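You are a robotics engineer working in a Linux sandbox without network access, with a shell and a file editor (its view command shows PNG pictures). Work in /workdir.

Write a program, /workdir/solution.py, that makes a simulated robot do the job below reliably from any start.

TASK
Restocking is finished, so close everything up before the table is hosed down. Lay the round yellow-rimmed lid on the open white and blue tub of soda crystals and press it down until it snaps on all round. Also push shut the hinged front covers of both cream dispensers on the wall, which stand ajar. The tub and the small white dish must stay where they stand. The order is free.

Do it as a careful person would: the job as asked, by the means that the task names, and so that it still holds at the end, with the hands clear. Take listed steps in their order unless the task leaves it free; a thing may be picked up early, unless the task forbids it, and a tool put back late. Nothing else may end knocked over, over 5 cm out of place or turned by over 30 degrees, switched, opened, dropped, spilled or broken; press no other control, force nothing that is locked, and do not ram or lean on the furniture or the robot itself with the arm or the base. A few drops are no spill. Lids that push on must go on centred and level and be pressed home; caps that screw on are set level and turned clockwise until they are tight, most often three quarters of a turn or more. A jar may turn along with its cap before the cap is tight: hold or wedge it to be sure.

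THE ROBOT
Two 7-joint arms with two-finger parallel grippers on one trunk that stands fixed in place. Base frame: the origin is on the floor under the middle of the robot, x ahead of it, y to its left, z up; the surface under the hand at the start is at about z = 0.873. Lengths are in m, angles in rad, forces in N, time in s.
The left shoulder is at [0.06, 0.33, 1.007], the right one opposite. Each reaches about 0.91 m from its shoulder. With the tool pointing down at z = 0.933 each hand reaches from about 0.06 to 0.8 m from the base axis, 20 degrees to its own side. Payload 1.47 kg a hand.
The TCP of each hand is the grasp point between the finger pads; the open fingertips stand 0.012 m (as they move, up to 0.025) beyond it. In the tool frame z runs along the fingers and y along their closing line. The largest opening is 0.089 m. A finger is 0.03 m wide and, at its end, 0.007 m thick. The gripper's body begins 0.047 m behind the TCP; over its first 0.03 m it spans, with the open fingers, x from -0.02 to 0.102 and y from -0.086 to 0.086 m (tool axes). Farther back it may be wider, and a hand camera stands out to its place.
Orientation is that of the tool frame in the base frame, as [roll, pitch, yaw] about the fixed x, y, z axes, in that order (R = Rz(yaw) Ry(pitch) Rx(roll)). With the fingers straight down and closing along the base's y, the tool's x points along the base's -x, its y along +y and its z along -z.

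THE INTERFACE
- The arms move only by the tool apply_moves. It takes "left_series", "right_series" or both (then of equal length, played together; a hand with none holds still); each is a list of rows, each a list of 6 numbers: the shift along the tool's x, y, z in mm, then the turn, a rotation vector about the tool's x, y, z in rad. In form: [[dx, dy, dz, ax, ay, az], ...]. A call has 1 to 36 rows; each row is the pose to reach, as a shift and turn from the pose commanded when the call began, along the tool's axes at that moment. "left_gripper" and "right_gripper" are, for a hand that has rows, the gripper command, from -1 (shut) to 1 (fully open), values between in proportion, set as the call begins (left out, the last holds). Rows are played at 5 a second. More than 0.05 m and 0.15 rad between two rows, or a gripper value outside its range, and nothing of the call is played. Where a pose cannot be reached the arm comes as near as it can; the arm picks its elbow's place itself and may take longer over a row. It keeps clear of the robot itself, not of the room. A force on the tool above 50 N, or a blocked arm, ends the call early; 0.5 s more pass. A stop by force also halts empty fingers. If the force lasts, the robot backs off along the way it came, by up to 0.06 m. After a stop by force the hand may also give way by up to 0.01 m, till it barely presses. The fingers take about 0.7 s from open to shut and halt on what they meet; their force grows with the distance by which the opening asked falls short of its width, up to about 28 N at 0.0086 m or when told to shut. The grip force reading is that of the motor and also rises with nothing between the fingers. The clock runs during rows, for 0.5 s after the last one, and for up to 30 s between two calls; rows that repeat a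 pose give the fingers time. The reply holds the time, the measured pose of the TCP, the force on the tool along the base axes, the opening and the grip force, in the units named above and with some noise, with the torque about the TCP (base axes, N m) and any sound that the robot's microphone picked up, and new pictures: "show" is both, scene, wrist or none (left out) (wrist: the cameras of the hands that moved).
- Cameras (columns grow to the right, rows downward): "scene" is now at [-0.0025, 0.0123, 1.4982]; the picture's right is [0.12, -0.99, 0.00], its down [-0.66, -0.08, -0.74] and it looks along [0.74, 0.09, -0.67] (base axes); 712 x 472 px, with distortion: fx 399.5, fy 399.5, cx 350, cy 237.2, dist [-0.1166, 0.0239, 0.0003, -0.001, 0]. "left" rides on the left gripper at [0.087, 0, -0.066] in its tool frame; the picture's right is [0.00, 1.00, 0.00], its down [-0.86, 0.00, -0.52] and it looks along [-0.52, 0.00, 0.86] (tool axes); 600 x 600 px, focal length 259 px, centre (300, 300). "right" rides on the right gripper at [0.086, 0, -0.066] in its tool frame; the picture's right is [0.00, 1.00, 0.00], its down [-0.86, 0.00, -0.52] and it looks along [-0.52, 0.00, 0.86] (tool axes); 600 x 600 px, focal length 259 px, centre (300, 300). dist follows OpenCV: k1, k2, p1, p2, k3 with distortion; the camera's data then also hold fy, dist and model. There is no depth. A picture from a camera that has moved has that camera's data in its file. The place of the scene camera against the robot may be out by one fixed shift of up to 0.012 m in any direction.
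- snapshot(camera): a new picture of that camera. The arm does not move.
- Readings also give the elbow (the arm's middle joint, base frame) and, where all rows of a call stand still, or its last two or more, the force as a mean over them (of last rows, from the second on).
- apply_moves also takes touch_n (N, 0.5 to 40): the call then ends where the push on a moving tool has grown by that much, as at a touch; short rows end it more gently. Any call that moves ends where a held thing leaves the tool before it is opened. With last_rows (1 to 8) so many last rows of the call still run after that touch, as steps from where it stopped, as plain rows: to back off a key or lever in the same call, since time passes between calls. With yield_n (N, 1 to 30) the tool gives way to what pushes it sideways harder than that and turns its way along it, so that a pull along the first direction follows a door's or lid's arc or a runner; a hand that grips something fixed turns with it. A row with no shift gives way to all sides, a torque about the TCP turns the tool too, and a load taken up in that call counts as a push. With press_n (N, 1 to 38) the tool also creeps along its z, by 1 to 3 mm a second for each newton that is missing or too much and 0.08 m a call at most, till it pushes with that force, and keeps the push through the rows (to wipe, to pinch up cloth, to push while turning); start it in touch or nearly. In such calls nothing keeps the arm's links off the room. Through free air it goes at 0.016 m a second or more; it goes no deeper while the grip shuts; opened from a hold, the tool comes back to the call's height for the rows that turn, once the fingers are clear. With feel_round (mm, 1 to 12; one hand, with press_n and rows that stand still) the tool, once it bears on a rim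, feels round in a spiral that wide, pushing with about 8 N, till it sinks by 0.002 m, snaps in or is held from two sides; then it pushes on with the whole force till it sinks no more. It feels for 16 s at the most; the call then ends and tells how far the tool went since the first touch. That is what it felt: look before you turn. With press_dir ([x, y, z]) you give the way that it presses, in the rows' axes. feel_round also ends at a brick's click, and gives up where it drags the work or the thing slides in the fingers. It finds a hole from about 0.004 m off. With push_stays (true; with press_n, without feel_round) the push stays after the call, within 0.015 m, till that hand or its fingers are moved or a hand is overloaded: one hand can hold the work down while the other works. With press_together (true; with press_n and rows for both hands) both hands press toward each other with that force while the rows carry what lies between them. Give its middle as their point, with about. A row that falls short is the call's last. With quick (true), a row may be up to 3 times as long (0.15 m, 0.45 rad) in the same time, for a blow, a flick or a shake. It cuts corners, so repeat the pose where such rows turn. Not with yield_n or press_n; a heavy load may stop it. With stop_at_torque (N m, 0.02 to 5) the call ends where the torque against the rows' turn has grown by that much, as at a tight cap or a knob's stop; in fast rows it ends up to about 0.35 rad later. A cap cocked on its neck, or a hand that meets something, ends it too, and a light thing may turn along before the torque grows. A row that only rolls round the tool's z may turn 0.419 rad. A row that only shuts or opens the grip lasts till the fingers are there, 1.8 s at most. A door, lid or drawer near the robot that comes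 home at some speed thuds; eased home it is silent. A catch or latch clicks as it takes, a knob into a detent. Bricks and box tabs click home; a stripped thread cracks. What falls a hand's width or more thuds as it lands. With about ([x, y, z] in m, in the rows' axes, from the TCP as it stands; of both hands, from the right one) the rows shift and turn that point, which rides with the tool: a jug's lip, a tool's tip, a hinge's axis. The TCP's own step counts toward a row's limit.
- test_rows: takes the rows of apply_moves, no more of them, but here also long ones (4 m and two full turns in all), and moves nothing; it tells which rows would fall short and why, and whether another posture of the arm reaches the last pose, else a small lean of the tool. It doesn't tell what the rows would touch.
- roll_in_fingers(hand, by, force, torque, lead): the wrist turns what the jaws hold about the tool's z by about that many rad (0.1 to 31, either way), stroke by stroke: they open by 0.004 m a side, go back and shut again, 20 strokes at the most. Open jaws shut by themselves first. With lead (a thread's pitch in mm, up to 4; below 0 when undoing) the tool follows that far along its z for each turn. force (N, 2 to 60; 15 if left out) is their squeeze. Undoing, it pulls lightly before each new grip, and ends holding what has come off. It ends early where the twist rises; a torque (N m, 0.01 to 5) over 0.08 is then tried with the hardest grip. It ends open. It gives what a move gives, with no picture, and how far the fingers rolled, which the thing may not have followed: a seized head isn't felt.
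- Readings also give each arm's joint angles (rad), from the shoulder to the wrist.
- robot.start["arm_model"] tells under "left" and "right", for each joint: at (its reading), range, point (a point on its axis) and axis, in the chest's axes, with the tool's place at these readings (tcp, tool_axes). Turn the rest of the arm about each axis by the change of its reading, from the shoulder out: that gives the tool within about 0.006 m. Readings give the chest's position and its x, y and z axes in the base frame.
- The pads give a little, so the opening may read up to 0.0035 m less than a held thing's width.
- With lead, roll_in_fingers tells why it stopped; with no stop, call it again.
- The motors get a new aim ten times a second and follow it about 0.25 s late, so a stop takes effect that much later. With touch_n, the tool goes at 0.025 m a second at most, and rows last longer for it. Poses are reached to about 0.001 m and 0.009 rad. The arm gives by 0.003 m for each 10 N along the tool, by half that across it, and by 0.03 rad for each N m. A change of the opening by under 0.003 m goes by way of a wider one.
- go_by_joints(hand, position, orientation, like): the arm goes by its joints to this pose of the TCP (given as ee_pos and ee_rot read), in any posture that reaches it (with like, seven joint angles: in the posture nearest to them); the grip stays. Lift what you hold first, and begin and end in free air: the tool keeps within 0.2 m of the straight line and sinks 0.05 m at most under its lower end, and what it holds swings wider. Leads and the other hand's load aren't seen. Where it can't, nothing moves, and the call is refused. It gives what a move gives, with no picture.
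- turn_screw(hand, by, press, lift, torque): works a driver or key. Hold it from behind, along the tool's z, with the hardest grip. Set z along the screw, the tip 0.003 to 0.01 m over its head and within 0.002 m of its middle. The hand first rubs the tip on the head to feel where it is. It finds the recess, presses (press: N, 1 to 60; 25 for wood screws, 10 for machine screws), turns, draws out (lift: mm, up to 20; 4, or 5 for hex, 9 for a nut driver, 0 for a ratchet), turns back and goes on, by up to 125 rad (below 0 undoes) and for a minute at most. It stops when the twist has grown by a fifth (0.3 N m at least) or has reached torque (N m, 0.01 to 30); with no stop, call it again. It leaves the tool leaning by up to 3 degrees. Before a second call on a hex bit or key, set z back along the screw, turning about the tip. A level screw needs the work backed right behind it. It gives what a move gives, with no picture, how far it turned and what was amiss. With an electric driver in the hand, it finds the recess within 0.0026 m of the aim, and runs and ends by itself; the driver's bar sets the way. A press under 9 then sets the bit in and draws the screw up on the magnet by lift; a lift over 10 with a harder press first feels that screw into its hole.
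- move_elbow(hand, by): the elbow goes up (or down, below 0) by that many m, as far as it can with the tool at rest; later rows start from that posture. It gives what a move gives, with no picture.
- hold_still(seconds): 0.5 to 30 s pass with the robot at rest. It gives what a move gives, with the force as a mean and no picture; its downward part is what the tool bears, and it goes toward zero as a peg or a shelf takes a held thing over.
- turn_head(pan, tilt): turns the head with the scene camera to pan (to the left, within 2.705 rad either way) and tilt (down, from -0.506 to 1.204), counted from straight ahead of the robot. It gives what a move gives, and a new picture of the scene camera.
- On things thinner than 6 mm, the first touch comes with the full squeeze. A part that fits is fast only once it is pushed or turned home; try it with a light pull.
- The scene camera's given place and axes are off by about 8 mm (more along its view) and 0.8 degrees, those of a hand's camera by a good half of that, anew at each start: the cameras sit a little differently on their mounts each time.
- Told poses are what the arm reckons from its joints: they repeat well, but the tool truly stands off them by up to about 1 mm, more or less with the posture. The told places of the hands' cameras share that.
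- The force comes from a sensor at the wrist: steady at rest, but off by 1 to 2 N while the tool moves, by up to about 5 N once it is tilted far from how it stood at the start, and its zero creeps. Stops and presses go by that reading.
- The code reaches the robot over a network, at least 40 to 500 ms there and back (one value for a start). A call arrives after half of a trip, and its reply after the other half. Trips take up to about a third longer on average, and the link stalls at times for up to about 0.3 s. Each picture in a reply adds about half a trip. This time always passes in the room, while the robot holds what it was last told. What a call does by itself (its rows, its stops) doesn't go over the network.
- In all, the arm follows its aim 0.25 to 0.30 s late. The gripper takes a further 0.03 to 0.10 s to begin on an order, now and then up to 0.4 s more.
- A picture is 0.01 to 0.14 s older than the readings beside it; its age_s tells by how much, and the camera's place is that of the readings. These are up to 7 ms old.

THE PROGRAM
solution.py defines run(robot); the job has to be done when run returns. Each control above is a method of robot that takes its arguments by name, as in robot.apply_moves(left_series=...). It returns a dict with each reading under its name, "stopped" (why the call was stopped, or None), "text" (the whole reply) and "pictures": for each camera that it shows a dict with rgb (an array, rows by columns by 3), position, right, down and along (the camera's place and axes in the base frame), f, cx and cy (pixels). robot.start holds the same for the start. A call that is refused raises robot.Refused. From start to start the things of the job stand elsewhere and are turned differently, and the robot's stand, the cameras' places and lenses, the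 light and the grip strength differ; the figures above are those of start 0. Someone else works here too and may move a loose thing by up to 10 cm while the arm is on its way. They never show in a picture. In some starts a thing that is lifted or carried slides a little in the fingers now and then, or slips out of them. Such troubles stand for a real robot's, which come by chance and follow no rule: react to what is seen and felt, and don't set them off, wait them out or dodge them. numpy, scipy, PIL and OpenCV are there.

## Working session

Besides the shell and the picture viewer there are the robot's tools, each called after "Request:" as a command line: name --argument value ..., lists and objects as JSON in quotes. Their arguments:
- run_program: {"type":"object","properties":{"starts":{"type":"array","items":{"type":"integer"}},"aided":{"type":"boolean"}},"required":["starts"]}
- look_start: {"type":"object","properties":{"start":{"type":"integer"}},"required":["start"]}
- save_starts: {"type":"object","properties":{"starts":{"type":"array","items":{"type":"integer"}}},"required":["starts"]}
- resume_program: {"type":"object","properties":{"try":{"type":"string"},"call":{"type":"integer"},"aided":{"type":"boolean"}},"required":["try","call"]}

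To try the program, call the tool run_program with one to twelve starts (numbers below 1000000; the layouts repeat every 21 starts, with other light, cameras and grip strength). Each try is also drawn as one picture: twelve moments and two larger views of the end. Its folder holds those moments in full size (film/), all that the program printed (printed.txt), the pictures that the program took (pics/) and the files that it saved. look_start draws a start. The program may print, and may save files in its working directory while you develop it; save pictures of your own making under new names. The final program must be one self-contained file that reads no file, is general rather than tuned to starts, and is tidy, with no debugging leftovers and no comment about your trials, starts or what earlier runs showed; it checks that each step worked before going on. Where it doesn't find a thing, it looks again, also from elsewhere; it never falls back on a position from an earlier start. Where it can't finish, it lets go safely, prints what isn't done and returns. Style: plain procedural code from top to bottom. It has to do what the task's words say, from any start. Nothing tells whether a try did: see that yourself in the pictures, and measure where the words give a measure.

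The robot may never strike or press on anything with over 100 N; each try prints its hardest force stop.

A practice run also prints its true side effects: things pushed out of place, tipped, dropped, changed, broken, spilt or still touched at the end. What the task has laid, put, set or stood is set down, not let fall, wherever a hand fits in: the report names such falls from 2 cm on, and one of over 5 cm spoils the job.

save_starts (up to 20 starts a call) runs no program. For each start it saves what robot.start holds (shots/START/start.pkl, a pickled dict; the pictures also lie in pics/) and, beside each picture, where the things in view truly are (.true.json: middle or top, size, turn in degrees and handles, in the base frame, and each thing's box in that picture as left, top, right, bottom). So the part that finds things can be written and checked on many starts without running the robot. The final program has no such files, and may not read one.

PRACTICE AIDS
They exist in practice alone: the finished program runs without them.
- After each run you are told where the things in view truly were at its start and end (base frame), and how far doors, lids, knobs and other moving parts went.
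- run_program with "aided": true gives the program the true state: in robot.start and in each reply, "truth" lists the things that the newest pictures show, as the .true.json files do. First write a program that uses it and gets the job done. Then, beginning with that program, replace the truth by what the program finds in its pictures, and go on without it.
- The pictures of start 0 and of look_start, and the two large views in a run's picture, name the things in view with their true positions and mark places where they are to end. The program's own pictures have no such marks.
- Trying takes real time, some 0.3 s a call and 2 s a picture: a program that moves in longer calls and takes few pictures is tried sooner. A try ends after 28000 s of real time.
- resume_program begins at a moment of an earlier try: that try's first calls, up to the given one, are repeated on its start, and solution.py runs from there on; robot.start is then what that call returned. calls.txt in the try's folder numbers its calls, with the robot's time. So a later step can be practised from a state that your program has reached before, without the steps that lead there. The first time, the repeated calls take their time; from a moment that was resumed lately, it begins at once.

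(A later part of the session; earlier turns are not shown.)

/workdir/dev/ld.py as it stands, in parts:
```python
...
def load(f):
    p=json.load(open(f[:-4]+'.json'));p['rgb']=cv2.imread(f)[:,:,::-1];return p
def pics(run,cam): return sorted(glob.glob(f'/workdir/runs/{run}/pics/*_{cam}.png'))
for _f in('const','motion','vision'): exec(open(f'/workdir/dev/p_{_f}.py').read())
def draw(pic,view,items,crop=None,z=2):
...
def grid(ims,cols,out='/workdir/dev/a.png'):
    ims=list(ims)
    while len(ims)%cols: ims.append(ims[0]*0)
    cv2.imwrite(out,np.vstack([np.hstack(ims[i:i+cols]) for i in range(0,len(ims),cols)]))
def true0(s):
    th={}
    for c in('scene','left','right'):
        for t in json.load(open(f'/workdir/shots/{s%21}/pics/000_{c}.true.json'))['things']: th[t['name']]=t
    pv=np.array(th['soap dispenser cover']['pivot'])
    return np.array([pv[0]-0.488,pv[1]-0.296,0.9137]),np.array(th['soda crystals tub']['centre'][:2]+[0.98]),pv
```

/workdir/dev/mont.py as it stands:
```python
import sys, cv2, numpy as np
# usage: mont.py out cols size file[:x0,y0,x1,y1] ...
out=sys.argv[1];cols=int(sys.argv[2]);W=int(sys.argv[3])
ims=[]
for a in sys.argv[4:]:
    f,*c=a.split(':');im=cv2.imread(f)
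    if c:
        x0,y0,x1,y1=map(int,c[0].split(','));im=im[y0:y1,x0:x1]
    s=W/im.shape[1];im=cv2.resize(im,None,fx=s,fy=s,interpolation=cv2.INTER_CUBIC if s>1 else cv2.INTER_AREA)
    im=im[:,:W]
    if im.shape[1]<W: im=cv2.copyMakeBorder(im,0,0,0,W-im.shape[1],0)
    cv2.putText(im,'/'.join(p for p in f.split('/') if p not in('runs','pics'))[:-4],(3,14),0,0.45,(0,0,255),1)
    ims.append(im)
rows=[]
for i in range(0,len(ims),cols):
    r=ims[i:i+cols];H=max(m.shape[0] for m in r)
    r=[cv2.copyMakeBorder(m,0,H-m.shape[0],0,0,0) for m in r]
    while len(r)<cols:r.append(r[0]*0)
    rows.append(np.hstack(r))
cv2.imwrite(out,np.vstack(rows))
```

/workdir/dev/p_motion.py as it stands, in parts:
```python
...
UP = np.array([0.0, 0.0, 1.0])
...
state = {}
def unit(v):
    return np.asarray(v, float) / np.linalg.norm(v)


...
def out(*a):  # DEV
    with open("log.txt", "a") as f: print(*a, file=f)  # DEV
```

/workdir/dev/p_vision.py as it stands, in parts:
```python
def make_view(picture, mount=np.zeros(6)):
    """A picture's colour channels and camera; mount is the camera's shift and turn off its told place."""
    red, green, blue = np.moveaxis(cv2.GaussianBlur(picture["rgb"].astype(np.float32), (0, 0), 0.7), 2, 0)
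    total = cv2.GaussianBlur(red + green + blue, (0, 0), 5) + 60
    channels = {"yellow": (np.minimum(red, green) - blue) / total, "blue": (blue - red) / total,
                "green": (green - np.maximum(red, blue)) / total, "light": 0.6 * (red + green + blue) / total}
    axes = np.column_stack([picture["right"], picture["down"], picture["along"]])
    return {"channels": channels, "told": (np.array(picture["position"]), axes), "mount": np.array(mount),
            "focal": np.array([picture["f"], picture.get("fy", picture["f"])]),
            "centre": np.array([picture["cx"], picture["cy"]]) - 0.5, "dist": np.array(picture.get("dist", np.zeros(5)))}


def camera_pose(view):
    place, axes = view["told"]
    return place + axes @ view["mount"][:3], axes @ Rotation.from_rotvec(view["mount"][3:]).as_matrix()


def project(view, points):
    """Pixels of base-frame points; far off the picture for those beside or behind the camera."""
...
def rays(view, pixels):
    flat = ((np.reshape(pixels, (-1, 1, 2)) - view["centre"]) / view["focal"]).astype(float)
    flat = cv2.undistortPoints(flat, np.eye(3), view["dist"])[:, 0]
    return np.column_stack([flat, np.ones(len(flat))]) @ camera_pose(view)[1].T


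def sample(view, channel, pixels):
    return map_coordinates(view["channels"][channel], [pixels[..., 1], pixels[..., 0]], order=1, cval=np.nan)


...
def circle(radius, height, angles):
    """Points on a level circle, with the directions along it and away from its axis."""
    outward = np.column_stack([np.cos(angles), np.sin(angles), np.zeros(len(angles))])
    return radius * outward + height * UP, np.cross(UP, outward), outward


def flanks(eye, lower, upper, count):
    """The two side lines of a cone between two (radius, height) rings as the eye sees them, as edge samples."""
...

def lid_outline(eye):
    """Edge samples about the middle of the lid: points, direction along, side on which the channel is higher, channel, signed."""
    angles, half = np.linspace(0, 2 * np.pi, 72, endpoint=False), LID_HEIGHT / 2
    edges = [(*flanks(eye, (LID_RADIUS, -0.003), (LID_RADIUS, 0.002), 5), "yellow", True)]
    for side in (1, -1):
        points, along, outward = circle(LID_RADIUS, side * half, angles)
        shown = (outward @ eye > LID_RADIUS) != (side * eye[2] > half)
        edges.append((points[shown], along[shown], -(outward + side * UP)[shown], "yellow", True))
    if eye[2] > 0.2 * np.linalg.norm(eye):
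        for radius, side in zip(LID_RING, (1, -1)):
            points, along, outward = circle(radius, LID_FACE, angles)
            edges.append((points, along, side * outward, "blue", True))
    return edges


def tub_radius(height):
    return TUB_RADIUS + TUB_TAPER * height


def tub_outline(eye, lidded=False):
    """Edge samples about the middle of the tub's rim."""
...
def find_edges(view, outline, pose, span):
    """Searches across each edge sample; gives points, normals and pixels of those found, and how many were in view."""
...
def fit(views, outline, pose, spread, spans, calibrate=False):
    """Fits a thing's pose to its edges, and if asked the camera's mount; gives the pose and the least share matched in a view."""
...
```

View /workdir/dev/a.png

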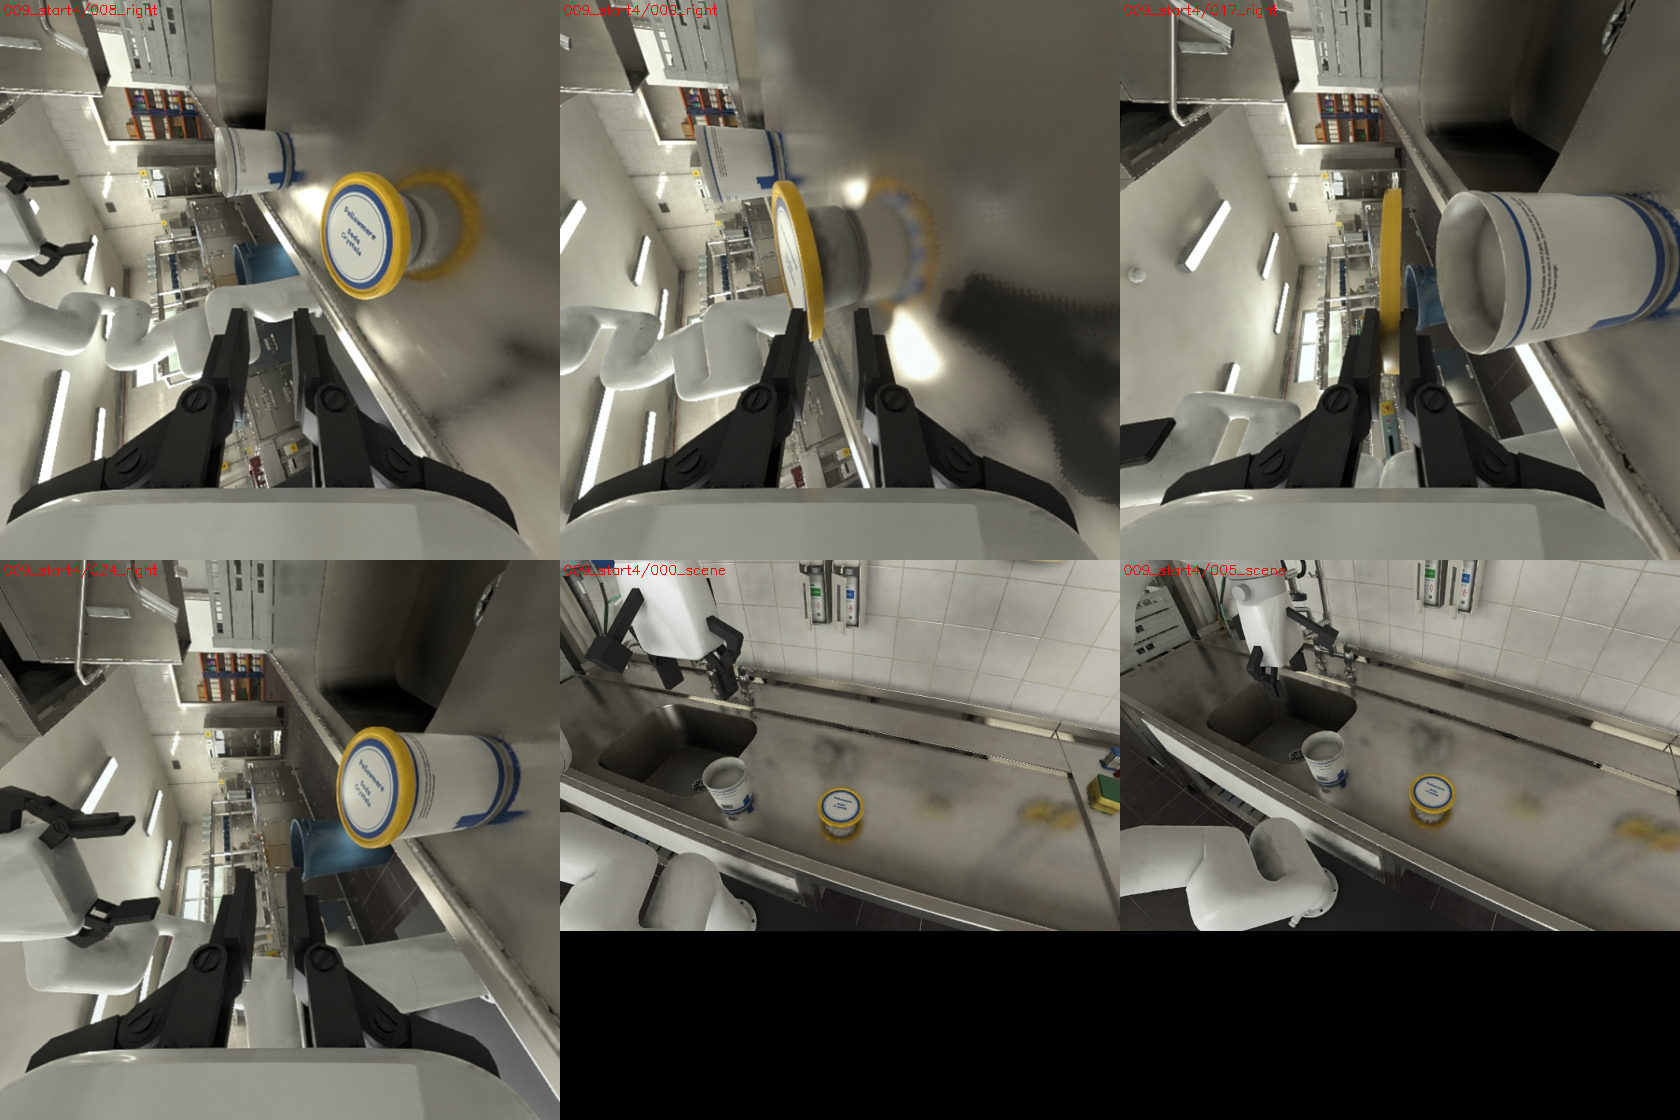

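```bash
cd /workdir && python dev/mont.py dev/a.png 3 600 runs/009_start4/pics/008_right.png:320,170,480,330 runs/009_start4/pics/009_right.png:170,185,350,365 runs/009_start4/pics/017_right.png:200,190,420,410 runs/009_start4/pics/017_right.png:330,150,600,420 runs/009_start4/pics/024_right.png:350,150,590,330 $(ls runs/009_start7/pics/*_right.png | sed -n 7p):200,150,600,420; ls runs/003_start0/pics
```

```text
000_left.json
000_left.png
000_right.json
000_right.png
000_scene.json
000_scene.png
002_left.json
002_left.png
002_scene.json
002_scene.png
004_left.json
004_left.png
004_scene.json
004_scene.png
005_left.json
005_left.png
007_left.json
007_left.png
007_scene.json
007_scene.png
008_scene.json
008_scene.png
009_left.json
009_left.png
009_scene.json
009_scene.png
```

View /workdir/dev/a.png

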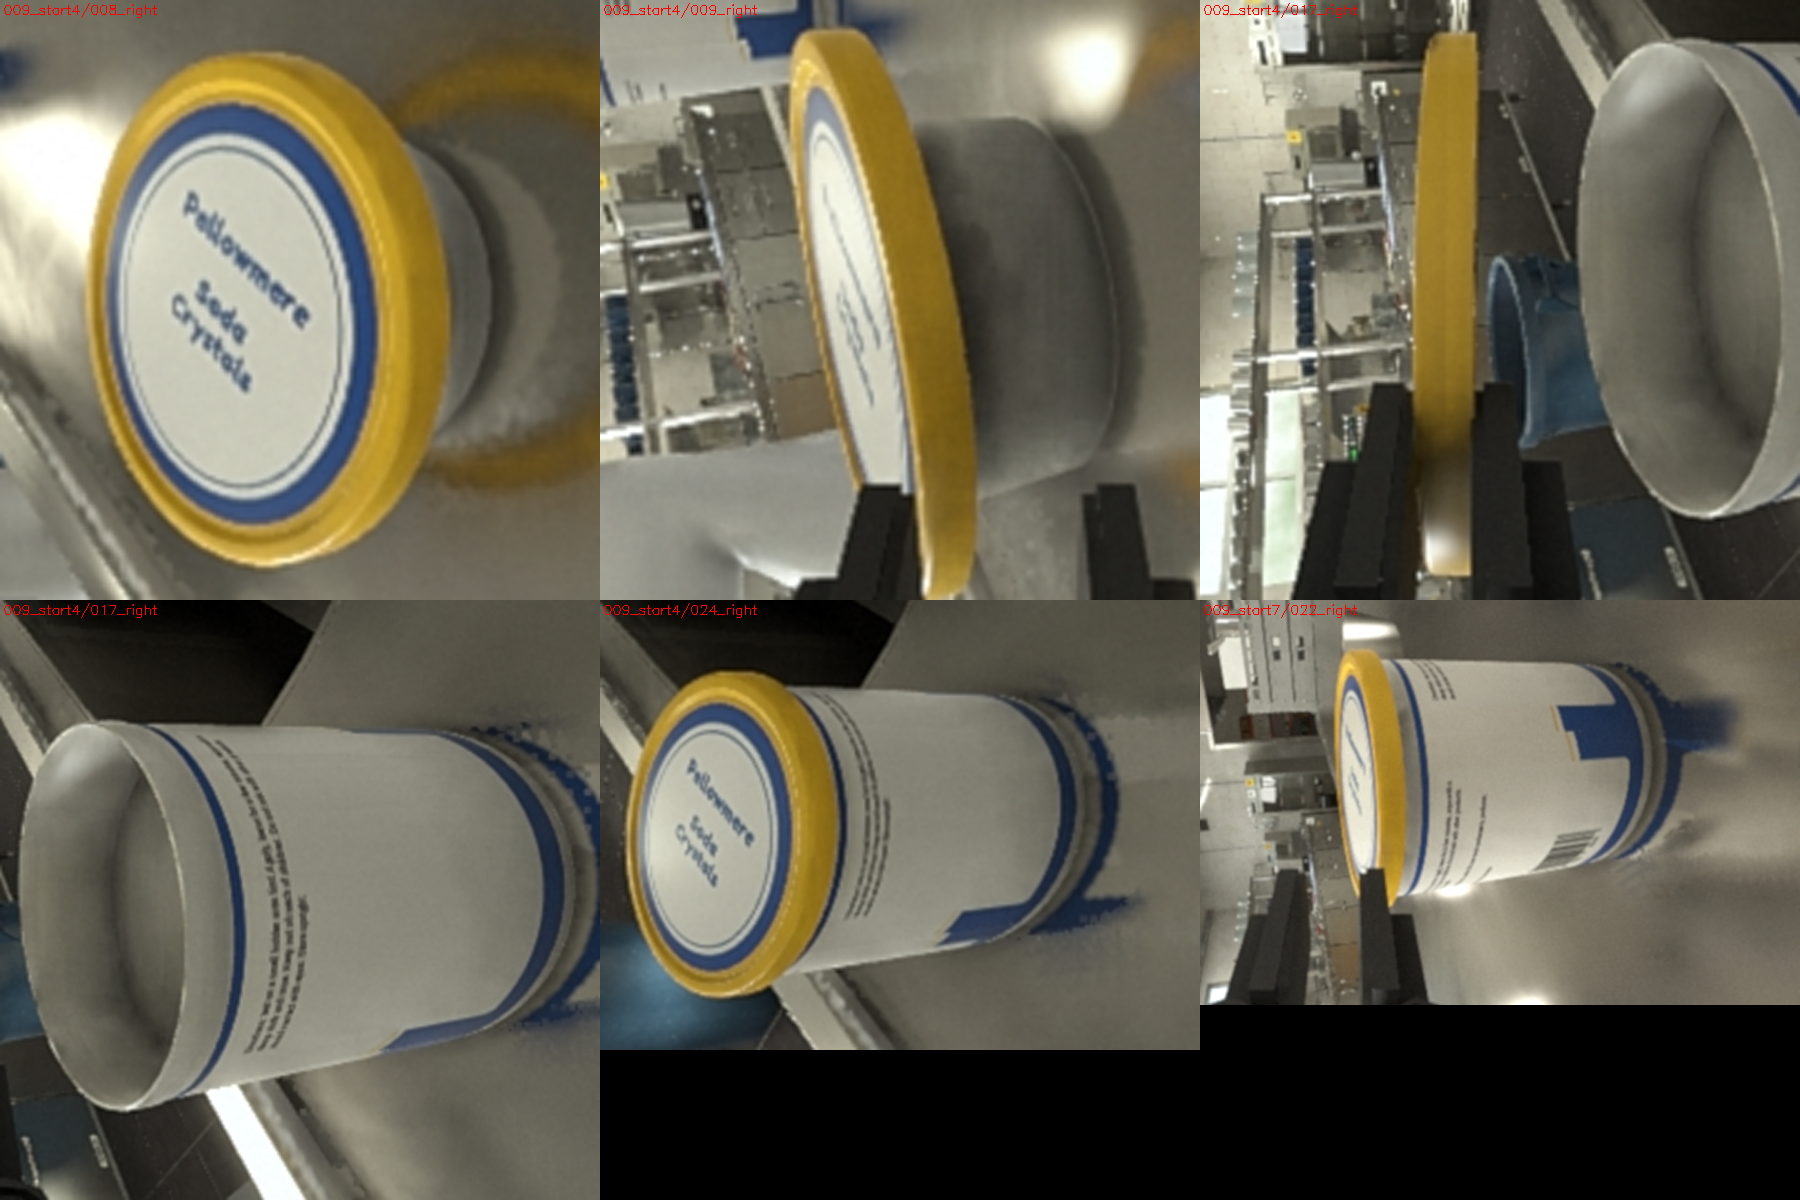

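```bash
cd /workdir && cat > dev/ba.py <<'EOF'
exec(open('dev/ld.py').read())
import scipy.sparse as sp
names=['lb_r','lb_z','lt_r','lt_z','rho','ri','ro','face','rim_r','s1_r','s1_z','s2_r','s2_z','s3_r','s3_z','s4_r','s4_z','fl_r0','fl_r1','cx','cy','fs']
D0=dict(zip(names,[.059,-.00475,.057,.00275,.002,.0433,.049,.003,.055,.054,-.012,.054,-.015,.050,-.091,.0495,-.099,.0505,.054,0,0,0]))
A=np.linspace(0,2*np.pi,90,endpoint=False)
def groups(kind,eye,D):
    "list of (points, along, rising, channel, signed, shown)"
    G=[]
    if kind=='lid':
        p,a,o=circle(D['lb_r'],D['lb_z'],A);s=eye-p
        G.append((p,a,UP-o,'yellow',True,(np.sum(o*s,1)>0)==(s[:,2]>0)))
        p,a,o=circle(D['lt_r'],D['lt_z'],A);s=eye-p;so=np.sum(o*s,1)[:,None];sz=s[:,2:]
        n=(np.abs(sz)*o+np.abs(so)*UP)/np.hypot(so,sz)
        G.append((p+D['rho']*n,a,-n,'yellow',True,(so*sz<0)[:,0]))
        ok=np.full(90,eye[2]>0.3*np.linalg.norm(eye))
        for r,sd in((D['ri'],1),(D['ro'],-1)):
            p,a,o=circle(r,D['face'],A);G.append((p,a,sd*o,'blue',True,ok))
    else:
        p,a,o=flanks(eye,(D['fl_r0'],-.085),(D['fl_r1'],-.018),14);G.append((p,a,o,'light',False,np.ones(len(p),bool)))
        if kind=='tub':
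            p,a,o=circle(D['rim_r'],0,A);G.append((p,a,o,'light',False,np.sum(o*(eye-p),1)<0))
        for k,sd in list(zip('1234',(-1,1,-1,1)))[2*(kind!='tub'):]:
            p,a,o=circle(D[f's{k}_r'],D[f's{k}_z'],A);s=eye-p
            G.append((p,a,np.tile(sd*UP,(90,1)),'blue',True,np.sum((o-.06*UP)*s,1)>.2*np.linalg.norm(s,axis=1)))
    return G
runs=[]
for s in range(2,14):
    lid,tub,_=true0(s);F=pics(f'009_start{s}','right');P=[load(f) for f in F];V=[make_view(p) for p in P]
    runs.append(dict(s=s,lid=lid,tub=tub,P=P,V=V,obs=[(1,'lid'),(2,'lid'),(1,'tub'),(3,'tub'),(5,'tub'),(7,'tub2')]))
x=np.r_[[D0[n] for n in names],np.zeros(11*len(runs))];N=len(names)
def setup(x,i):
    D=dict(zip(names,x[:N]));r=runs[i];y=x[N+11*i:N+11*i+11]
    for v,p in zip(r['V'],r['P']):
        v['mount']=y[:6];v['centre']=np.array([p['cx']+D['cx'],p['cy']+D['cy']])-.5;v['focal']=np.full(2,p['f']*(1+D['fs']))
    return D,{'lid':r['lid']+y[6:9],'tub':r['tub']+np.r_[y[9:11],0],'tub2':r['tub']+np.r_[y[9:11],0]}
def detect(x,span):
    for i,r in enumerate(runs):
        D,pos=setup(x,i);r['E']=[]
        for k,kind in r['obs']:
            v=r['V'][k];eye=camera_pose(v)[0]-pos[kind]
            for g,G in enumerate(groups(kind,eye,D)):
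                sh=G[5]
                if not sh.any():continue
                pts,nr,px,_=find_edges(v,lambda e:[(G[0][sh],G[1][sh],G[2][sh],G[3],G[4])],np.r_[pos[kind],0,0,0],span)
                if len(pts): r['E'].append((k,kind,g,np.argmin(np.linalg.norm(pts[:,None]-G[0],axis=2),1),nr,px))
def miss(x,i):
    D,pos=setup(x,i);r=runs[i];o=[];c={}
    for k,kind,g,idx,nr,px in r['E']:
        v=r['V'][k]
        if (k,kind) not in c:c[k,kind]=groups(kind,camera_pose(v)[0]-pos[kind],D)
        o.append(np.sum(nr*(project(v,c[k,kind][g][0][idx]+pos[kind])-px),1))
    return o
ps=np.r_[[.003]*19,1,1,.01];ps[1]=1e-5
pr=np.r_[ps,np.tile([.004]*3+[.008]*3+[.0005]*5,len(runs))];x0=x.copy()
for span in(10,6,4,3,2,2,2):
    detect(x,span)
    for it in range(3):
        H=np.diag(4/pr**2);b=-4*(x-x0)/pr**2
        for i in range(len(runs)):
            m=np.concatenate(miss(x,i));idx=np.r_[np.arange(N),N+11*i+np.arange(11)]
            J=np.zeros((len(m),len(idx)))
            for c,j in enumerate(idx):
                y=x.copy();y[j]+=1e-6;J[:,c]=(np.concatenate(miss(y,i))-m)/1e-6
            w=1/(1+(m/(.15*span+.1))**2)
            H[np.ix_(idx,idx)]+=J.T@(J*w[:,None]);b[idx]-=J.T@(w*m)
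        x=x+np.linalg.solve(H,b)
    print(span,np.median(np.abs(np.concatenate([np.concatenate(miss(x,i)) for i in range(len(runs))]))))
print({n:round(float(v)*(1000 if n not in('cx','cy') else 1),2) for n,v in zip(names,x)})
print((x[N:].reshape(-1,11)*1000).round(1))
S={}
for i,r in enumerate(runs):
    for e,m in zip(r['E'],miss(x,i)): S.setdefault(e[:3],[]).extend(m)
for k in sorted(S):print(k,len(S[k]),np.round(np.median(S[k]),2),np.round(np.median(np.abs(S[k])),2))
pickle.dump({r['s']:x[N+11*i:N+11*i+6] for i,r in enumerate(runs)},open('dev/M009.pkl','wb'))
EOF
time python dev/ba.py
```

```text
10 0.32534686625368076
6 0.21995572186812834
4 0.21057863303350507
3 0.20857196485145446
2 0.20436663350067236
2 0.20300489008896377
2 0.20271355573501282
{'lb_r': 57.85, 'lb_z': -4.75, 'lt_r': 55.44, 'lt_z': 1.86, 'rho': 2.65, 'ri': 42.42, 'ro': 48.33, 'face': 2.64, 'rim_r': 54.86, 's1_r': 54.26, 's1_z': -10.99, 's2_r': 53.3, 's2_z': -14.49, 's3_r': 49.45, 's3_z': -96.01, 's4_r': 49.25, 's4_z': -101.81, 'fl_r0': 50.25, 'fl_r1': 53.76, 'cx': -0.5, 'cy': -0.13, 'fs': 2.77}
[[ -3.   -3.5  -3.   -6.8  -4.5   0.5  -0.3   0.2   0.2   0.2  -0.1]
 [ -6.7   0.9   3.4   7.   -3.6  -7.6  -0.    0.2   0.3   0.1  -0.2]
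 [  4.1   0.7   0.2  -4.5   4.   -2.9  -0.   -0.1  -0.2   0.1   0.1]
 [ -1.7   1.2  -2.6   2.6   0.5  -1.4   0.2  -0.2  -0.1  -0.2   0.2]
 [ -0.1   2.   11.9   6.2  -4.5   1.5  -0.    0.1   0.    0.2  -0.2]
 [  5.9   2.6   7.8  -5.6  -6.6   5.3   0.   -0.3  -0.3   0.1   0.2]
 [  1.2   0.7  -2.2   1.9   3.2   4.3  -0.2   0.7   0.6   0.2  -0.5]
 [ -0.4   0.8  -4.9  -1.    1.3 -12.7   0.2  -0.3  -0.3  -0.2   0.3]
 [ -1.5   5.2  -6.1   0.5   1.1   6.4  -0.2   0.1   0.    0.2   0.1]
 [  1.   -0.8   4.7   1.3   3.3  -5.   -0.    0.1   0.    0.   -0.3]
 [  0.3   0.3  -1.9  -6.9  -2.1  -4.2   0.   -0.1  -0.1  -0.    0.1]
 [  3.2  -0.4   4.1   3.5  -3.9  -1.2   0.   -0.1   0.    0.   -0. ]]
(1, 'lid', 0) 435 0.0 0.22
(1, 'lid', 1) 639 -0.01 0.29
(1, 'lid', 2) 1080 0.04 0.15
(1, 'lid', 3) 1080 0.04 0.13
(1, 'tub', 0) 266 0.16 0.26
(1, 'tub', 1) 466 0.02 0.17
(1, 'tub', 2) 325 0.23 0.24
(1, 'tub', 3) 327 0.32 0.32
(1, 'tub', 4) 159 0.05 0.23
(1, 'tub', 5) 334 0.0 0.18
(2, 'lid', 0) 431 0.02 0.26
(2, 'lid', 1) 502 0.02 0.21
(3, 'tub', 0) 234 0.03 0.27
(3, 'tub', 1) 444 0.02 0.22
(3, 'tub', 2) 319 0.11 0.2
(3, 'tub', 3) 325 0.16 0.28
(3, 'tub', 4) 153 0.09 0.2
(3, 'tub', 5) 324 -0.02 0.21
(5, 'tub', 0) 333 -0.06 0.14
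(5, 'tub', 1) 657 -0.03 0.26
(5, 'tub', 2) 333 -0.13 0.33
(5, 'tub', 3) 335 -0.12 0.29
(5, 'tub', 4) 150 -0.03 0.09
(5, 'tub', 5) 236 0.01 0.13
(7, 'tub2', 0) 335 0.04 0.23
(7, 'tub2', 1) 186 -0.03 0.23
(7, 'tub2', 2) 338 -0.01 0.21
real	0m33.263s
user	0m48.072s
sys	0m1.082s
```

```bash
cd /workdir && cat > dev/p_const.py <<'EOF'
LID_RADIUS, LID_HEIGHT, LID_CORNER = 0.058, 0.0093, 0.0026
LID_RING, LID_FACE = (0.0424, 0.0483), 0.0027
TUB_RADIUS, TUB_HEIGHT, TUB_TAPER = 0.0549, 0.107, 0.056
TUB_STRIPES = ((-0.011, -1), (-0.0145, 1), (-0.096, -1), (-0.102, 1))
EOF
python - <<'EOF'
s=open('/workdir/dev/p_vision.py').read()
a=s.index("def lid_outline");b=s.index("def tub_radius")
s=s[:a]+'''def lid_outline(eye):
    """Edge samples about the middle of the lid: points, direction along, side on which the channel is higher, channel, signed."""
    angles, half = np.linspace(0, 2 * np.pi, 72, endpoint=False), LID_HEIGHT / 2
    edges = [(*flanks(eye, (LID_RADIUS, -0.003), (LID_RADIUS, 0.001), 5), "yellow", True)]
    points, along, outward = circle(LID_RADIUS, -half, angles)
    shown = (outward @ eye > LID_RADIUS) == (eye[2] > -half)
    edges.append((points[shown], along[shown], (UP - outward)[shown], "yellow", True))
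    points, along, outward = circle(LID_RADIUS - LID_CORNER, half - LID_CORNER, angles)
    beside, over = outward @ eye - LID_RADIUS + LID_CORNER, eye[2] - half + LID_CORNER
    normal = (abs(over) * outward + np.abs(beside)[:, None] * UP) / np.hypot(beside, over)[:, None]
    shown = beside * over < 0
    edges.append(((points + LID_CORNER * normal)[shown], along[shown], -normal[shown], "yellow", True))
    if eye[2] > 0.3 * np.linalg.norm(eye):
        for radius, side in zip(LID_RING, (1, -1)):
            points, along, outward = circle(radius, LID_FACE, angles)
            edges.append((points, along, side * outward, "blue", True))
    return edges


'''+s[b:]
open('/workdir/dev/p_vision.py','w').write(s)
EOF
ls runs/008_start0/pics runs/008_start20/pics | grep png | tr '\n' ' '
L=($(ls runs/008_start0/pics/*_left.png)); R=($(ls runs/008_start20/pics/*_right.png)); S=($(ls runs/008_start0/pics/*_scene.png))
python dev/mont.py dev/a.png 3 600 ${L[1]}:150,30,450,330 ${L[2]}:150,30,450,330 ${L[5]}:150,30,450,330 ${R[1]}:150,30,450,330 ${R[5]}:150,30,450,330 ${S[1]}
```

```text
000_left.png 000_right.png 000_scene.png 004_scene.png 006_left.png 010_left.png 021_left.png 021_scene.png 031_left.png 031_scene.png 032_left.png 032_scene.png 034_scene.png 000_left.png 000_right.png 000_scene.png 005_scene.png 008_right.png 010_right.png 021_right.png 021_scene.png 031_right.png 031_scene.png 032_right.png 032_scene.png 035_scene.png 
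```

View /workdir/dev/a.png

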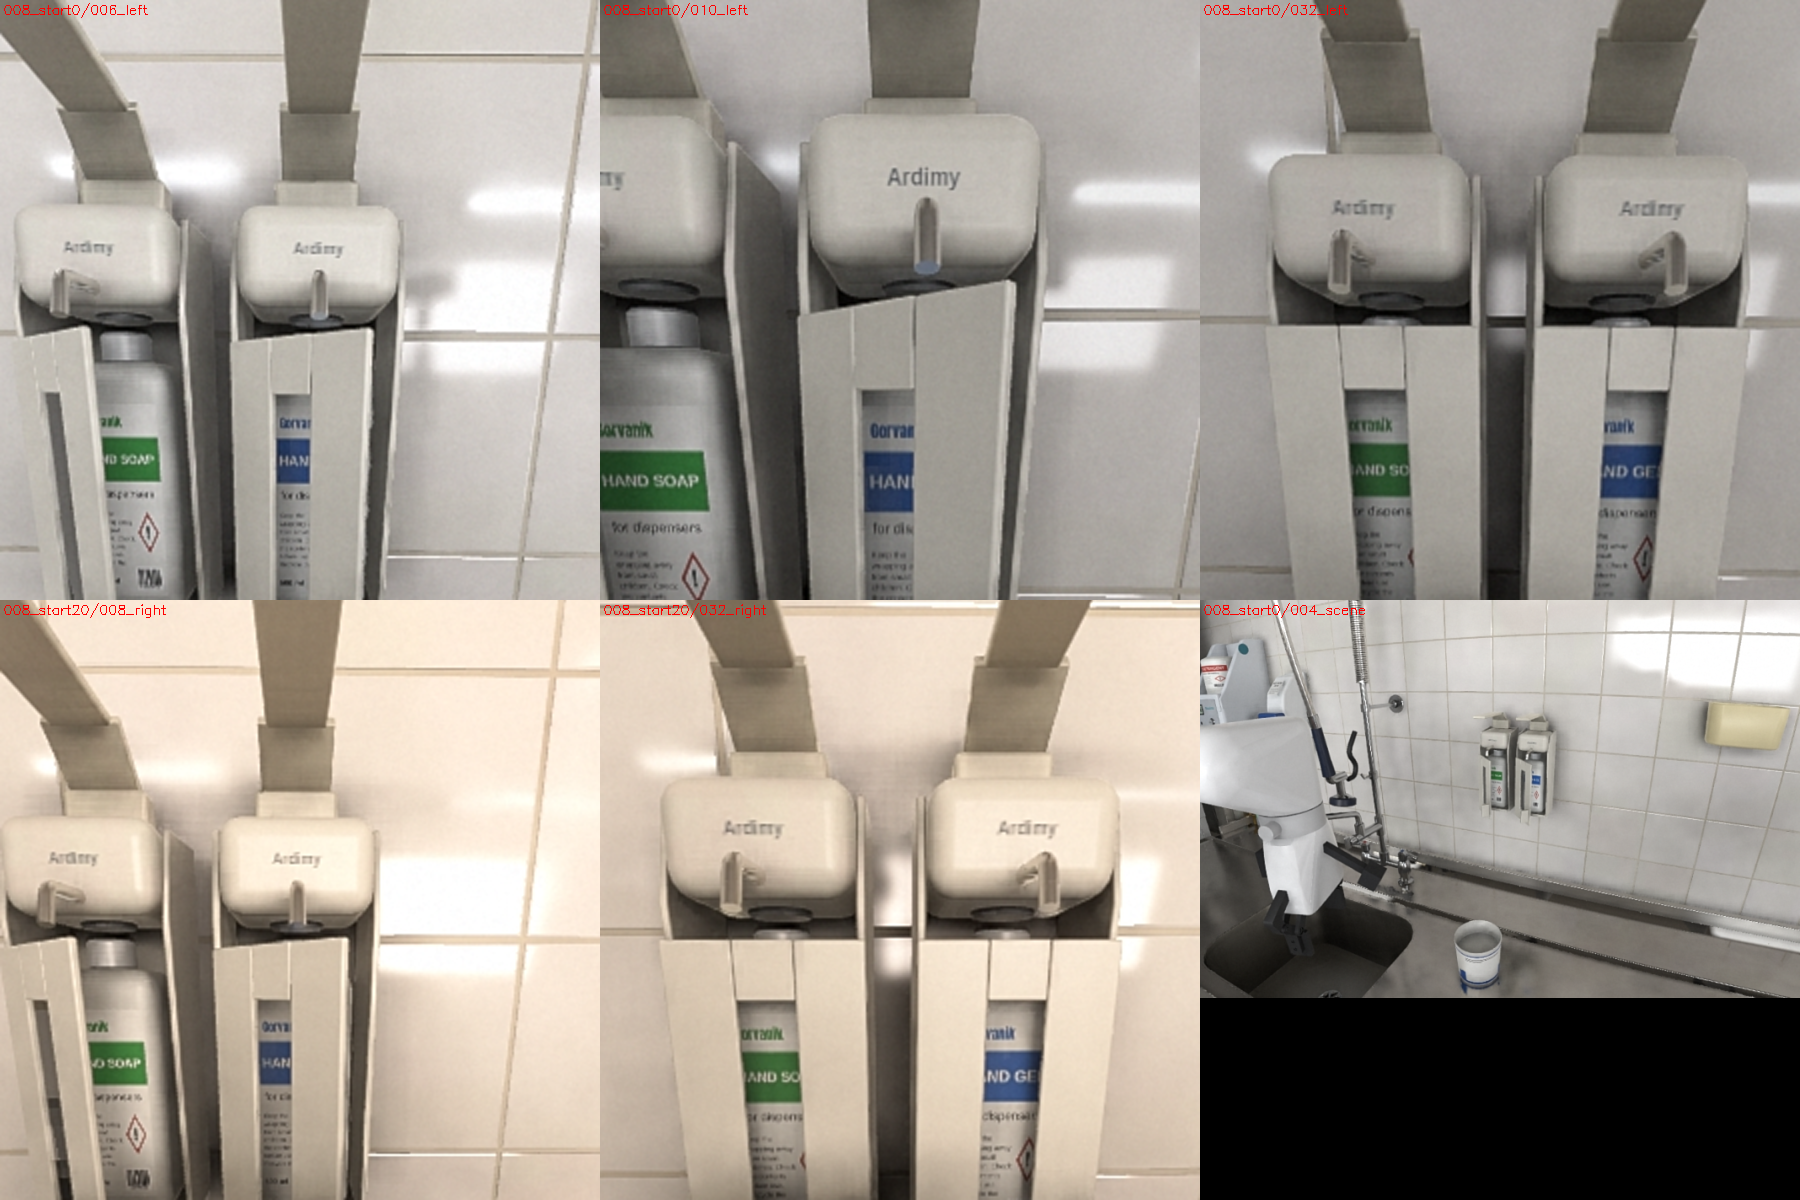

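```bash
cd /workdir && cat dev/p_const.py && grep -n "LID_CORNER" dev/p_vision.py | head -3; python - <<'EOF'
import json
for c in('scene',):
    for t in json.load(open('/workdir/shots/0/pics/000_scene.true.json'))['things']: print(json.dumps(t)[:420])
EOF
L=($(ls runs/008_start0/pics/*_left.png)); R=($(ls runs/008_start20/pics/*_right.png))
python dev/mont.py dev/a.png 3 600 ${L[1]} ${L[2]} ${L[5]}
```

```text
LID_RADIUS, LID_HEIGHT, LID_CORNER = 0.058, 0.0093, 0.0026
LID_RING, LID_FACE = (0.0424, 0.0483), 0.0027
TUB_RADIUS, TUB_HEIGHT, TUB_TAPER = 0.0549, 0.107, 0.056
TUB_STRIPES = ((-0.011, -1), (-0.0145, 1), (-0.096, -1), (-0.102, 1))
73:    points, along, outward = circle(LID_RADIUS - LID_CORNER, half - LID_CORNER, angles)
74:    beside, over = outward @ eye - LID_RADIUS + LID_CORNER, eye[2] - half + LID_CORNER
77:    edges.append(((points + LID_CORNER * normal)[shown], along[shown], -normal[shown], "yellow", True))
{"name": "sanitiser dispenser cover", "centre": [0.825, 0.302, 1.247], "handles": [[0.793, 0.288, 1.198]], "moves": "turns", "axis": [0.0, 0.0, -1.0], "pivot": [0.858, 0.336, 1.25], "now": 45.0, "shut_open": [0.0, 110.0], "box": [241, -2, 277, 91]}
{"name": "soda crystals tub", "centre": [0.571, 0.32, 0.927], "size": [0.11, 0.11, 0.107], "yaw": 66.0, "tilt": 0, "foot_top_z": [0.873, 0.98], "box": [204, 212, 266, 284]}
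{"name": "soap dispenser cover", "centre": [0.825, 0.412, 1.247], "handles": [[0.793, 0.398, 1.198]], "moves": "turns", "axis": [0.0, 0.0, -1.0], "pivot": [0.858, 0.446, 1.25], "now": 45.0, "shut_open": [0.0, 110.0], "box": [188, -1, 228, 91]}
{"name": "lid", "centre": [0.37, 0.15, 0.914], "size": [0.118, 0.118, 0.01], "yaw": -90.0, "tilt": 0, "foot_top_z": [0.909, 0.918], "box": [262, 316, 333, 380]}
```

View /workdir/dev/a.png

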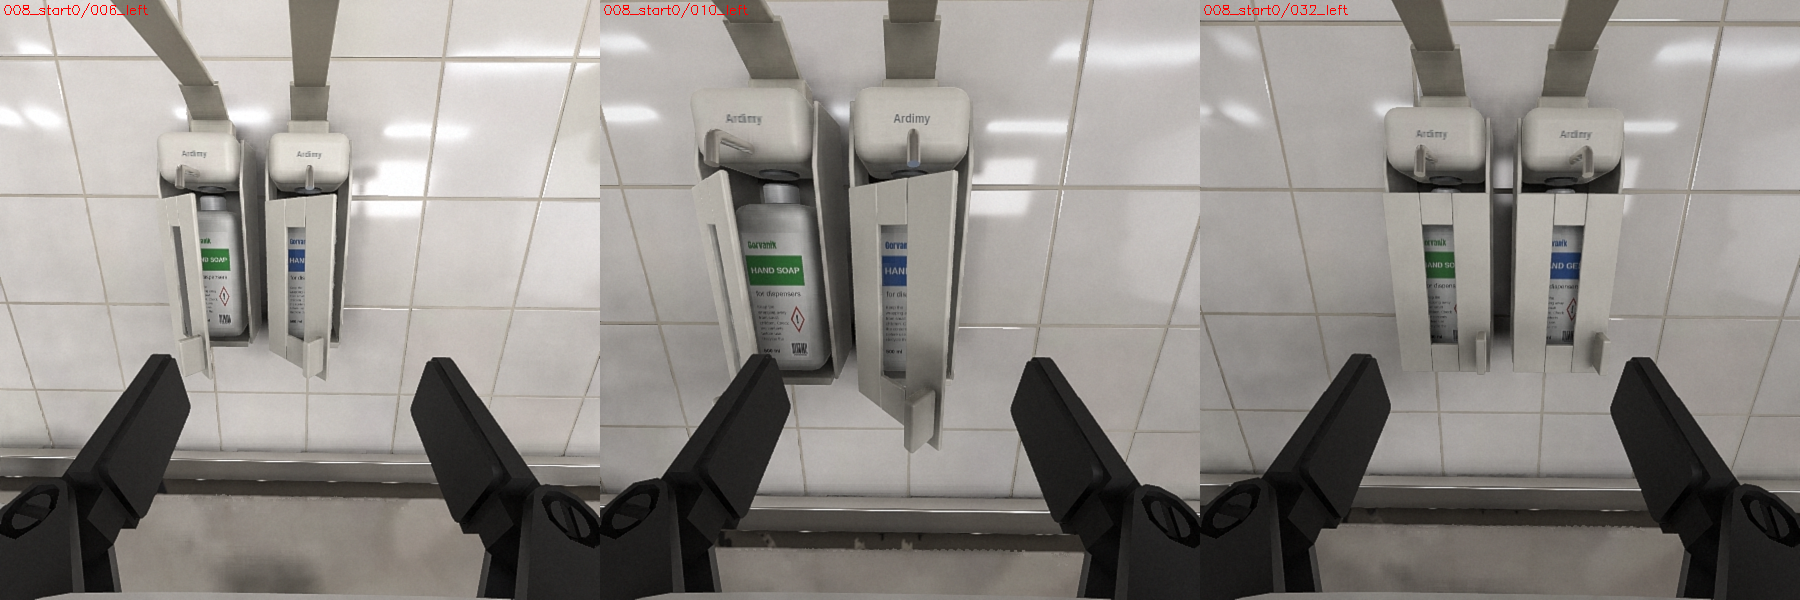

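```bash
cd /workdir && cat > dev/p_find.py <<'EOF'


def level(place):
    return np.r_[place, 0.0, 0.0, 0.0]


def normal_of(pose):
    return Rotation.from_rotvec(pose[3:]).apply(UP)


def tilt_of(pose):
    return np.degrees(np.arccos(np.clip(normal_of(pose)[2], -1, 1)))


def blobs(view, channel, threshold, least):
    """Outlines of the patches in which a channel is above the threshold."""
    mask = (view["channels"][channel] > threshold).astype(np.uint8)
    contours, _ = cv2.findContours(mask, cv2.RETR_EXTERNAL, cv2.CHAIN_APPROX_NONE)
    return [contour[:, 0] for contour in contours if len(contour) >= least]


def over_table(place):
    return 0.15 < place[0] < 0.9 and abs(place[1]) < 0.85 and -0.1 < place[2] - state["table"] < 0.25


def fit_lid(view, guess, spans=(10, 6, 3, 2)):
    return fit([view], lid_outline, guess, [0.03, 0.03, 0.03, 0.3, 0.3, 0.001], spans)


def spot_lid(view, guess=None):
    """The lid's pose in one picture, or None: from the guess if that fits, else from the yellow patches."""
    tries = [] if guess is None else [fit_lid(view, guess)]
    for threshold in (0.2, 0.14, 0.09):
        if tries and max(share for _, share in tries) > 0.75:
            break
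        for outline in blobs(view, "yellow", threshold, 60):
            directions = rays(view, cv2.convexHull(outline))
            directions /= np.linalg.norm(directions, axis=1, keepdims=True)
            half_angle = np.arccos((directions @ directions.T).min()) / 2
            middle = unit(rays(view, (outline.min(axis=0) + outline.max(axis=0)) / 2)[0])
            place = camera_pose(view)[0] + middle * LID_RADIUS / np.sin(half_angle)
            if over_table(place):
                tries.append(fit_lid(view, level(place), (max(8, round(60 * half_angle)), 8, 5, 3, 2)))
    pose, share = max(tries, key=lambda found: found[1], default=(None, 0))
    out("lid", pose, round(share, 2), len(tries))  # DEV
    return pose if share > 0.55 else None


def fit_tub(view, guess, spans=(8, 4, 2, 2), lidded=False):
    pose, share = fit([view], lambda eye: tub_outline(eye, lidded), level(guess), [0.03, 0.03, 0.02, 1e-3, 1e-3, 1e-3], spans)
    return pose[:3], share


def spot_tub(view, guess=None):
    """The middle of the open tub's rim in one picture, or None: from the guess if that fits, else from its blue stripes."""
    tries = [] if guess is None else [fit_tub(view, guess)]
    if not tries or tries[0][1] < 0.7:
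        x, y = np.meshgrid(np.arange(0.2, 0.82, 0.004), np.arange(-0.8, 0.8, 0.004))
        places = np.column_stack([x.ravel(), y.ravel(), np.full(x.size, state["table"] + TUB_HEIGHT)])
        places = places[np.isfinite(sample(view, "blue", project(view, places)))]
        toward = camera_pose(view)[0] - places
        angles = np.arctan2(toward[:, 1], toward[:, 0])[:, None] + np.linspace(-1.1, 1.1, 9)
        outward = np.stack([np.cos(angles), np.sin(angles), 0 * angles], axis=2)
        top, body, foot = (np.nan_to_num(sample(view, "bluest", project(view, places[:, None] + tub_radius(z) * outward + z * UP)))
                           for z in (-0.013, -0.045, -0.099))
        body = np.median(body, axis=1, keepdims=True)
        score = np.clip(top - body, -0.05, 0.05).sum(axis=1) + np.clip(foot - body, -0.05, 0.05).sum(axis=1)
        for _ in range(5 if len(places) else 0):
            best = places[np.argmax(score)]
            tries.append(fit_tub(view, best, (5, 3, 2, 2)))
            score[np.linalg.norm(places - best, axis=1) < 0.02] = -1
    place, share = max(tries, key=lambda found: found[1], default=(None, 0))
    out("tub", place, round(share, 2), len(tries))  # DEV
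    return place if share > 0.5 else None
EOF
python - <<'EOF'
s=open('/workdir/dev/p_vision.py').read()
s=s.replace('''    axes = np.column_stack([picture["right"]''','''    channels["bluest"] = cv2.dilate(channels["blue"], np.ones((3, 3)))
    axes = np.column_stack([picture["right"]''')
open('/workdir/dev/p_vision.py','w').write(s)
s=open('/workdir/dev/ld.py').read()
s=s.replace("for _f in('const','motion','vision'): exec(open(f'/workdir/dev/p_{_f}.py').read())","for _f in('motion','const','vision','find'): exec(open(f'/workdir/dev/p_{_f}.py').read())\nstate['table']=0.873\nLOG=[]\ndef out(*a): LOG.append(a)")
open('/workdir/dev/ld.py','w').write(s)
EOF
cat > dev/t5.py <<'EOF'
exec(open('dev/ld.py').read())
import time
F=[(s,f'shots/{s}/pics/000_scene.png') for s in [0]+list(range(2,21))]+[(s,pics(f'009_start{s}','scene')[1]) for s in range(2,14)]
for s,f in F:
    lid,tub,_=true0(s);v=make_view(load(f));t=time.time()
    l=spot_lid(v);t1=time.time();b=spot_tub(v)
    print(s,None if l is None else ((l[:3]-lid)*1000).round(),None if l is None else round(tilt_of(l),1),LOG[-2][2:],None if b is None else ((b-tub)*1000).round(),[float(x) for x in LOG[-1][2:]],round(t1-t,1),round(time.time()-t1,1))
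EOF
python dev/t5.py | sed 's/np.float64//g'; nproc
```

```text
0 [-18.  -6.   7.] 0.3 ((1.0), 1) None [0.31, 5.0] 0.1 0.5
2 [ 12.  19. -11.] 0.9 ((0.86), 1) [12. 20. -7.] [0.58, 5.0] 0.0 0.4
3 [ 24. -12.  11.] 1.0 ((0.85), 1) [29. -9. 10.] [0.65, 5.0] 0.0 0.4
4 [1. 1. 8.] 1.0 ((0.83), 1) None [0.37, 5.0] 0.0 0.4
5 [-7. -1. 22.] 1.2 ((0.88), 1) None [0.33, 5.0] 0.0 0.4
6 [20. -2. -7.] 0.3 ((0.85), 1) None [0.35, 5.0] 0.0 0.4
7 [-0. 18. -1.] 1.2 ((1.0), 1) [ 1. 19.  2.] [0.69, 5.0] 0.0 0.4
8 [-3.  8.  1.] 0.3 ((0.98), 1) None [0.24, 5.0] 0.0 0.4
9 [-3.  2.  2.] 0.5 ((1.0), 1) None [0.29, 5.0] 0.0 0.4
10 [ 13. -16.   7.] 0.8 ((0.96), 1) None [0.34, 5.0] 0.0 0.4
11 [-10.   4.  11.] 0.2 ((0.94), 1) None [0.28, 5.0] 0.0 0.4
12 [13.  6. -1.] 0.5 ((1.0), 1) [14.  8.  2.] [0.65, 5.0] 0.0 0.4
13 [9. 0. 1.] 0.7 ((0.8), 1) None [0.32, 5.0] 0.0 0.4
14 [16. -6.  2.] 1.3 ((0.74), 4) None [0.36, 5.0] 0.2 0.4
15 [-21.   1. -11.] 0.8 ((0.98), 1) None [0.25, 5.0] 0.0 0.4
16 [ -2.  13. -11.] 0.6 ((0.84), 1) None [0.36, 5.0] 0.0 0.4
17 [16. 11.  6.] 1.1 ((0.96), 1) [11. 14. 12.] [0.68, 5.0] 0.0 0.3
18 [-16.   4.  -1.] 0.7 ((0.91), 1) None [0.28, 5.0] 0.0 0.4
19 [ 4. -7.  8.] 0.9 ((0.83), 1) [3. 0. 7.] [0.54, 5.0] 0.0 0.4
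20 [ 6. -3. -2.] 0.7 ((0.69), 3) None [0.36, 5.0] 0.2 0.5
2 [ 12.  18. -14.] 1.0 ((0.81), 1) [12. 19. -9.] [0.59, 5.0] 0.0 0.4
3 [ 25. -11.  10.] 1.3 ((0.81), 1) [28. -8. 10.] [0.64, 5.0] 0.0 0.4
4 [2. 2. 9.] 1.2 ((0.81), 1) None [0.36, 5.0] 0.0 0.4
5 [-6. -2. 23.] 1.2 ((0.89), 1) None [0.32, 5.0] 0.0 0.4
6 [20.  0. -8.] 0.7 ((0.81), 1) None [0.27, 5.0] 0.0 0.4
7 [-4. 17. -4.] 1.4 ((0.98), 1) [-4. 18. -0.] [0.71, 5.0] 0.0 0.4
8 [-5.  7.  2.] 0.5 ((1.0), 1) [-4.  8.  5.] [0.64, 5.0] 0.0 0.4
9 [-1. -0.  3.] 0.5 ((0.93), 1) None [0.29, 5.0] 0.0 0.4
10 [ 13. -17.   4.] 0.9 ((0.92), 1) None [0.31, 5.0] 0.0 0.4
11 [-3.  4. 13.] 1.0 ((0.83), 1) None [0.3, 5.0] 0.0 0.4
12 [14.  5. -2.] 0.4 ((0.98), 1) [14.  6.  2.] [0.69, 5.0] 0.0 0.4
13 [11.  1.  0.] 1.0 ((0.77), 1) None [0.3, 5.0] 0.0 0.4
2
```

```bash
cd /workdir && cat > dev/t6.py <<'EOF'
exec(open('dev/ld.py').read())
ims=[]
for s in (0,4,5,6,8,9,13,15,18,20):
    lid,tub,_=true0(s);p=load(f'shots/{s}/pics/000_scene.png');v=make_view(p)
    l=spot_lid(v);g=tub+l[:3]-lid;b,q=fit_tub(v,g,(5,3,2,2))
    print(s,((b-tub)*1000).round(),round(q,2))
    ims.append(draw(p,v,[(tub_outline,level(b))],340,5))
    c=project(v,b-0.05*UP);ch=v['channels']['blue'];a=cv2.getRectSubPix(np.clip(128+ch*900,0,255).astype(np.uint8),(90,90),tuple(map(float,c)))
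    ims.append(cv2.cvtColor(cv2.resize(a,(340,340),interpolation=cv2.INTER_CUBIC),cv2.COLOR_GRAY2BGR))
grid(ims[0::2][:5]+ims[1::2][:5]+ims[0::2][5:]+ims[1::2][5:],5)
EOF
python dev/t6.py
```

```text
0 [-15.  -6.   6.] 0.64
4 [-5.  1.  9.] 0.6
5 [-4.  1. 21.] 0.74
6 [ 22.   1. -10.] 0.53
8 [-1.  9.  2.] 0.61
9 [-2.  4.  6.] 0.7
13 [9. 2. 1.] 0.63
15 [-16.   3. -17.] 0.64
18 [-14.   6.   0.] 0.67
20 [11. -2. -3.] 0.65
```

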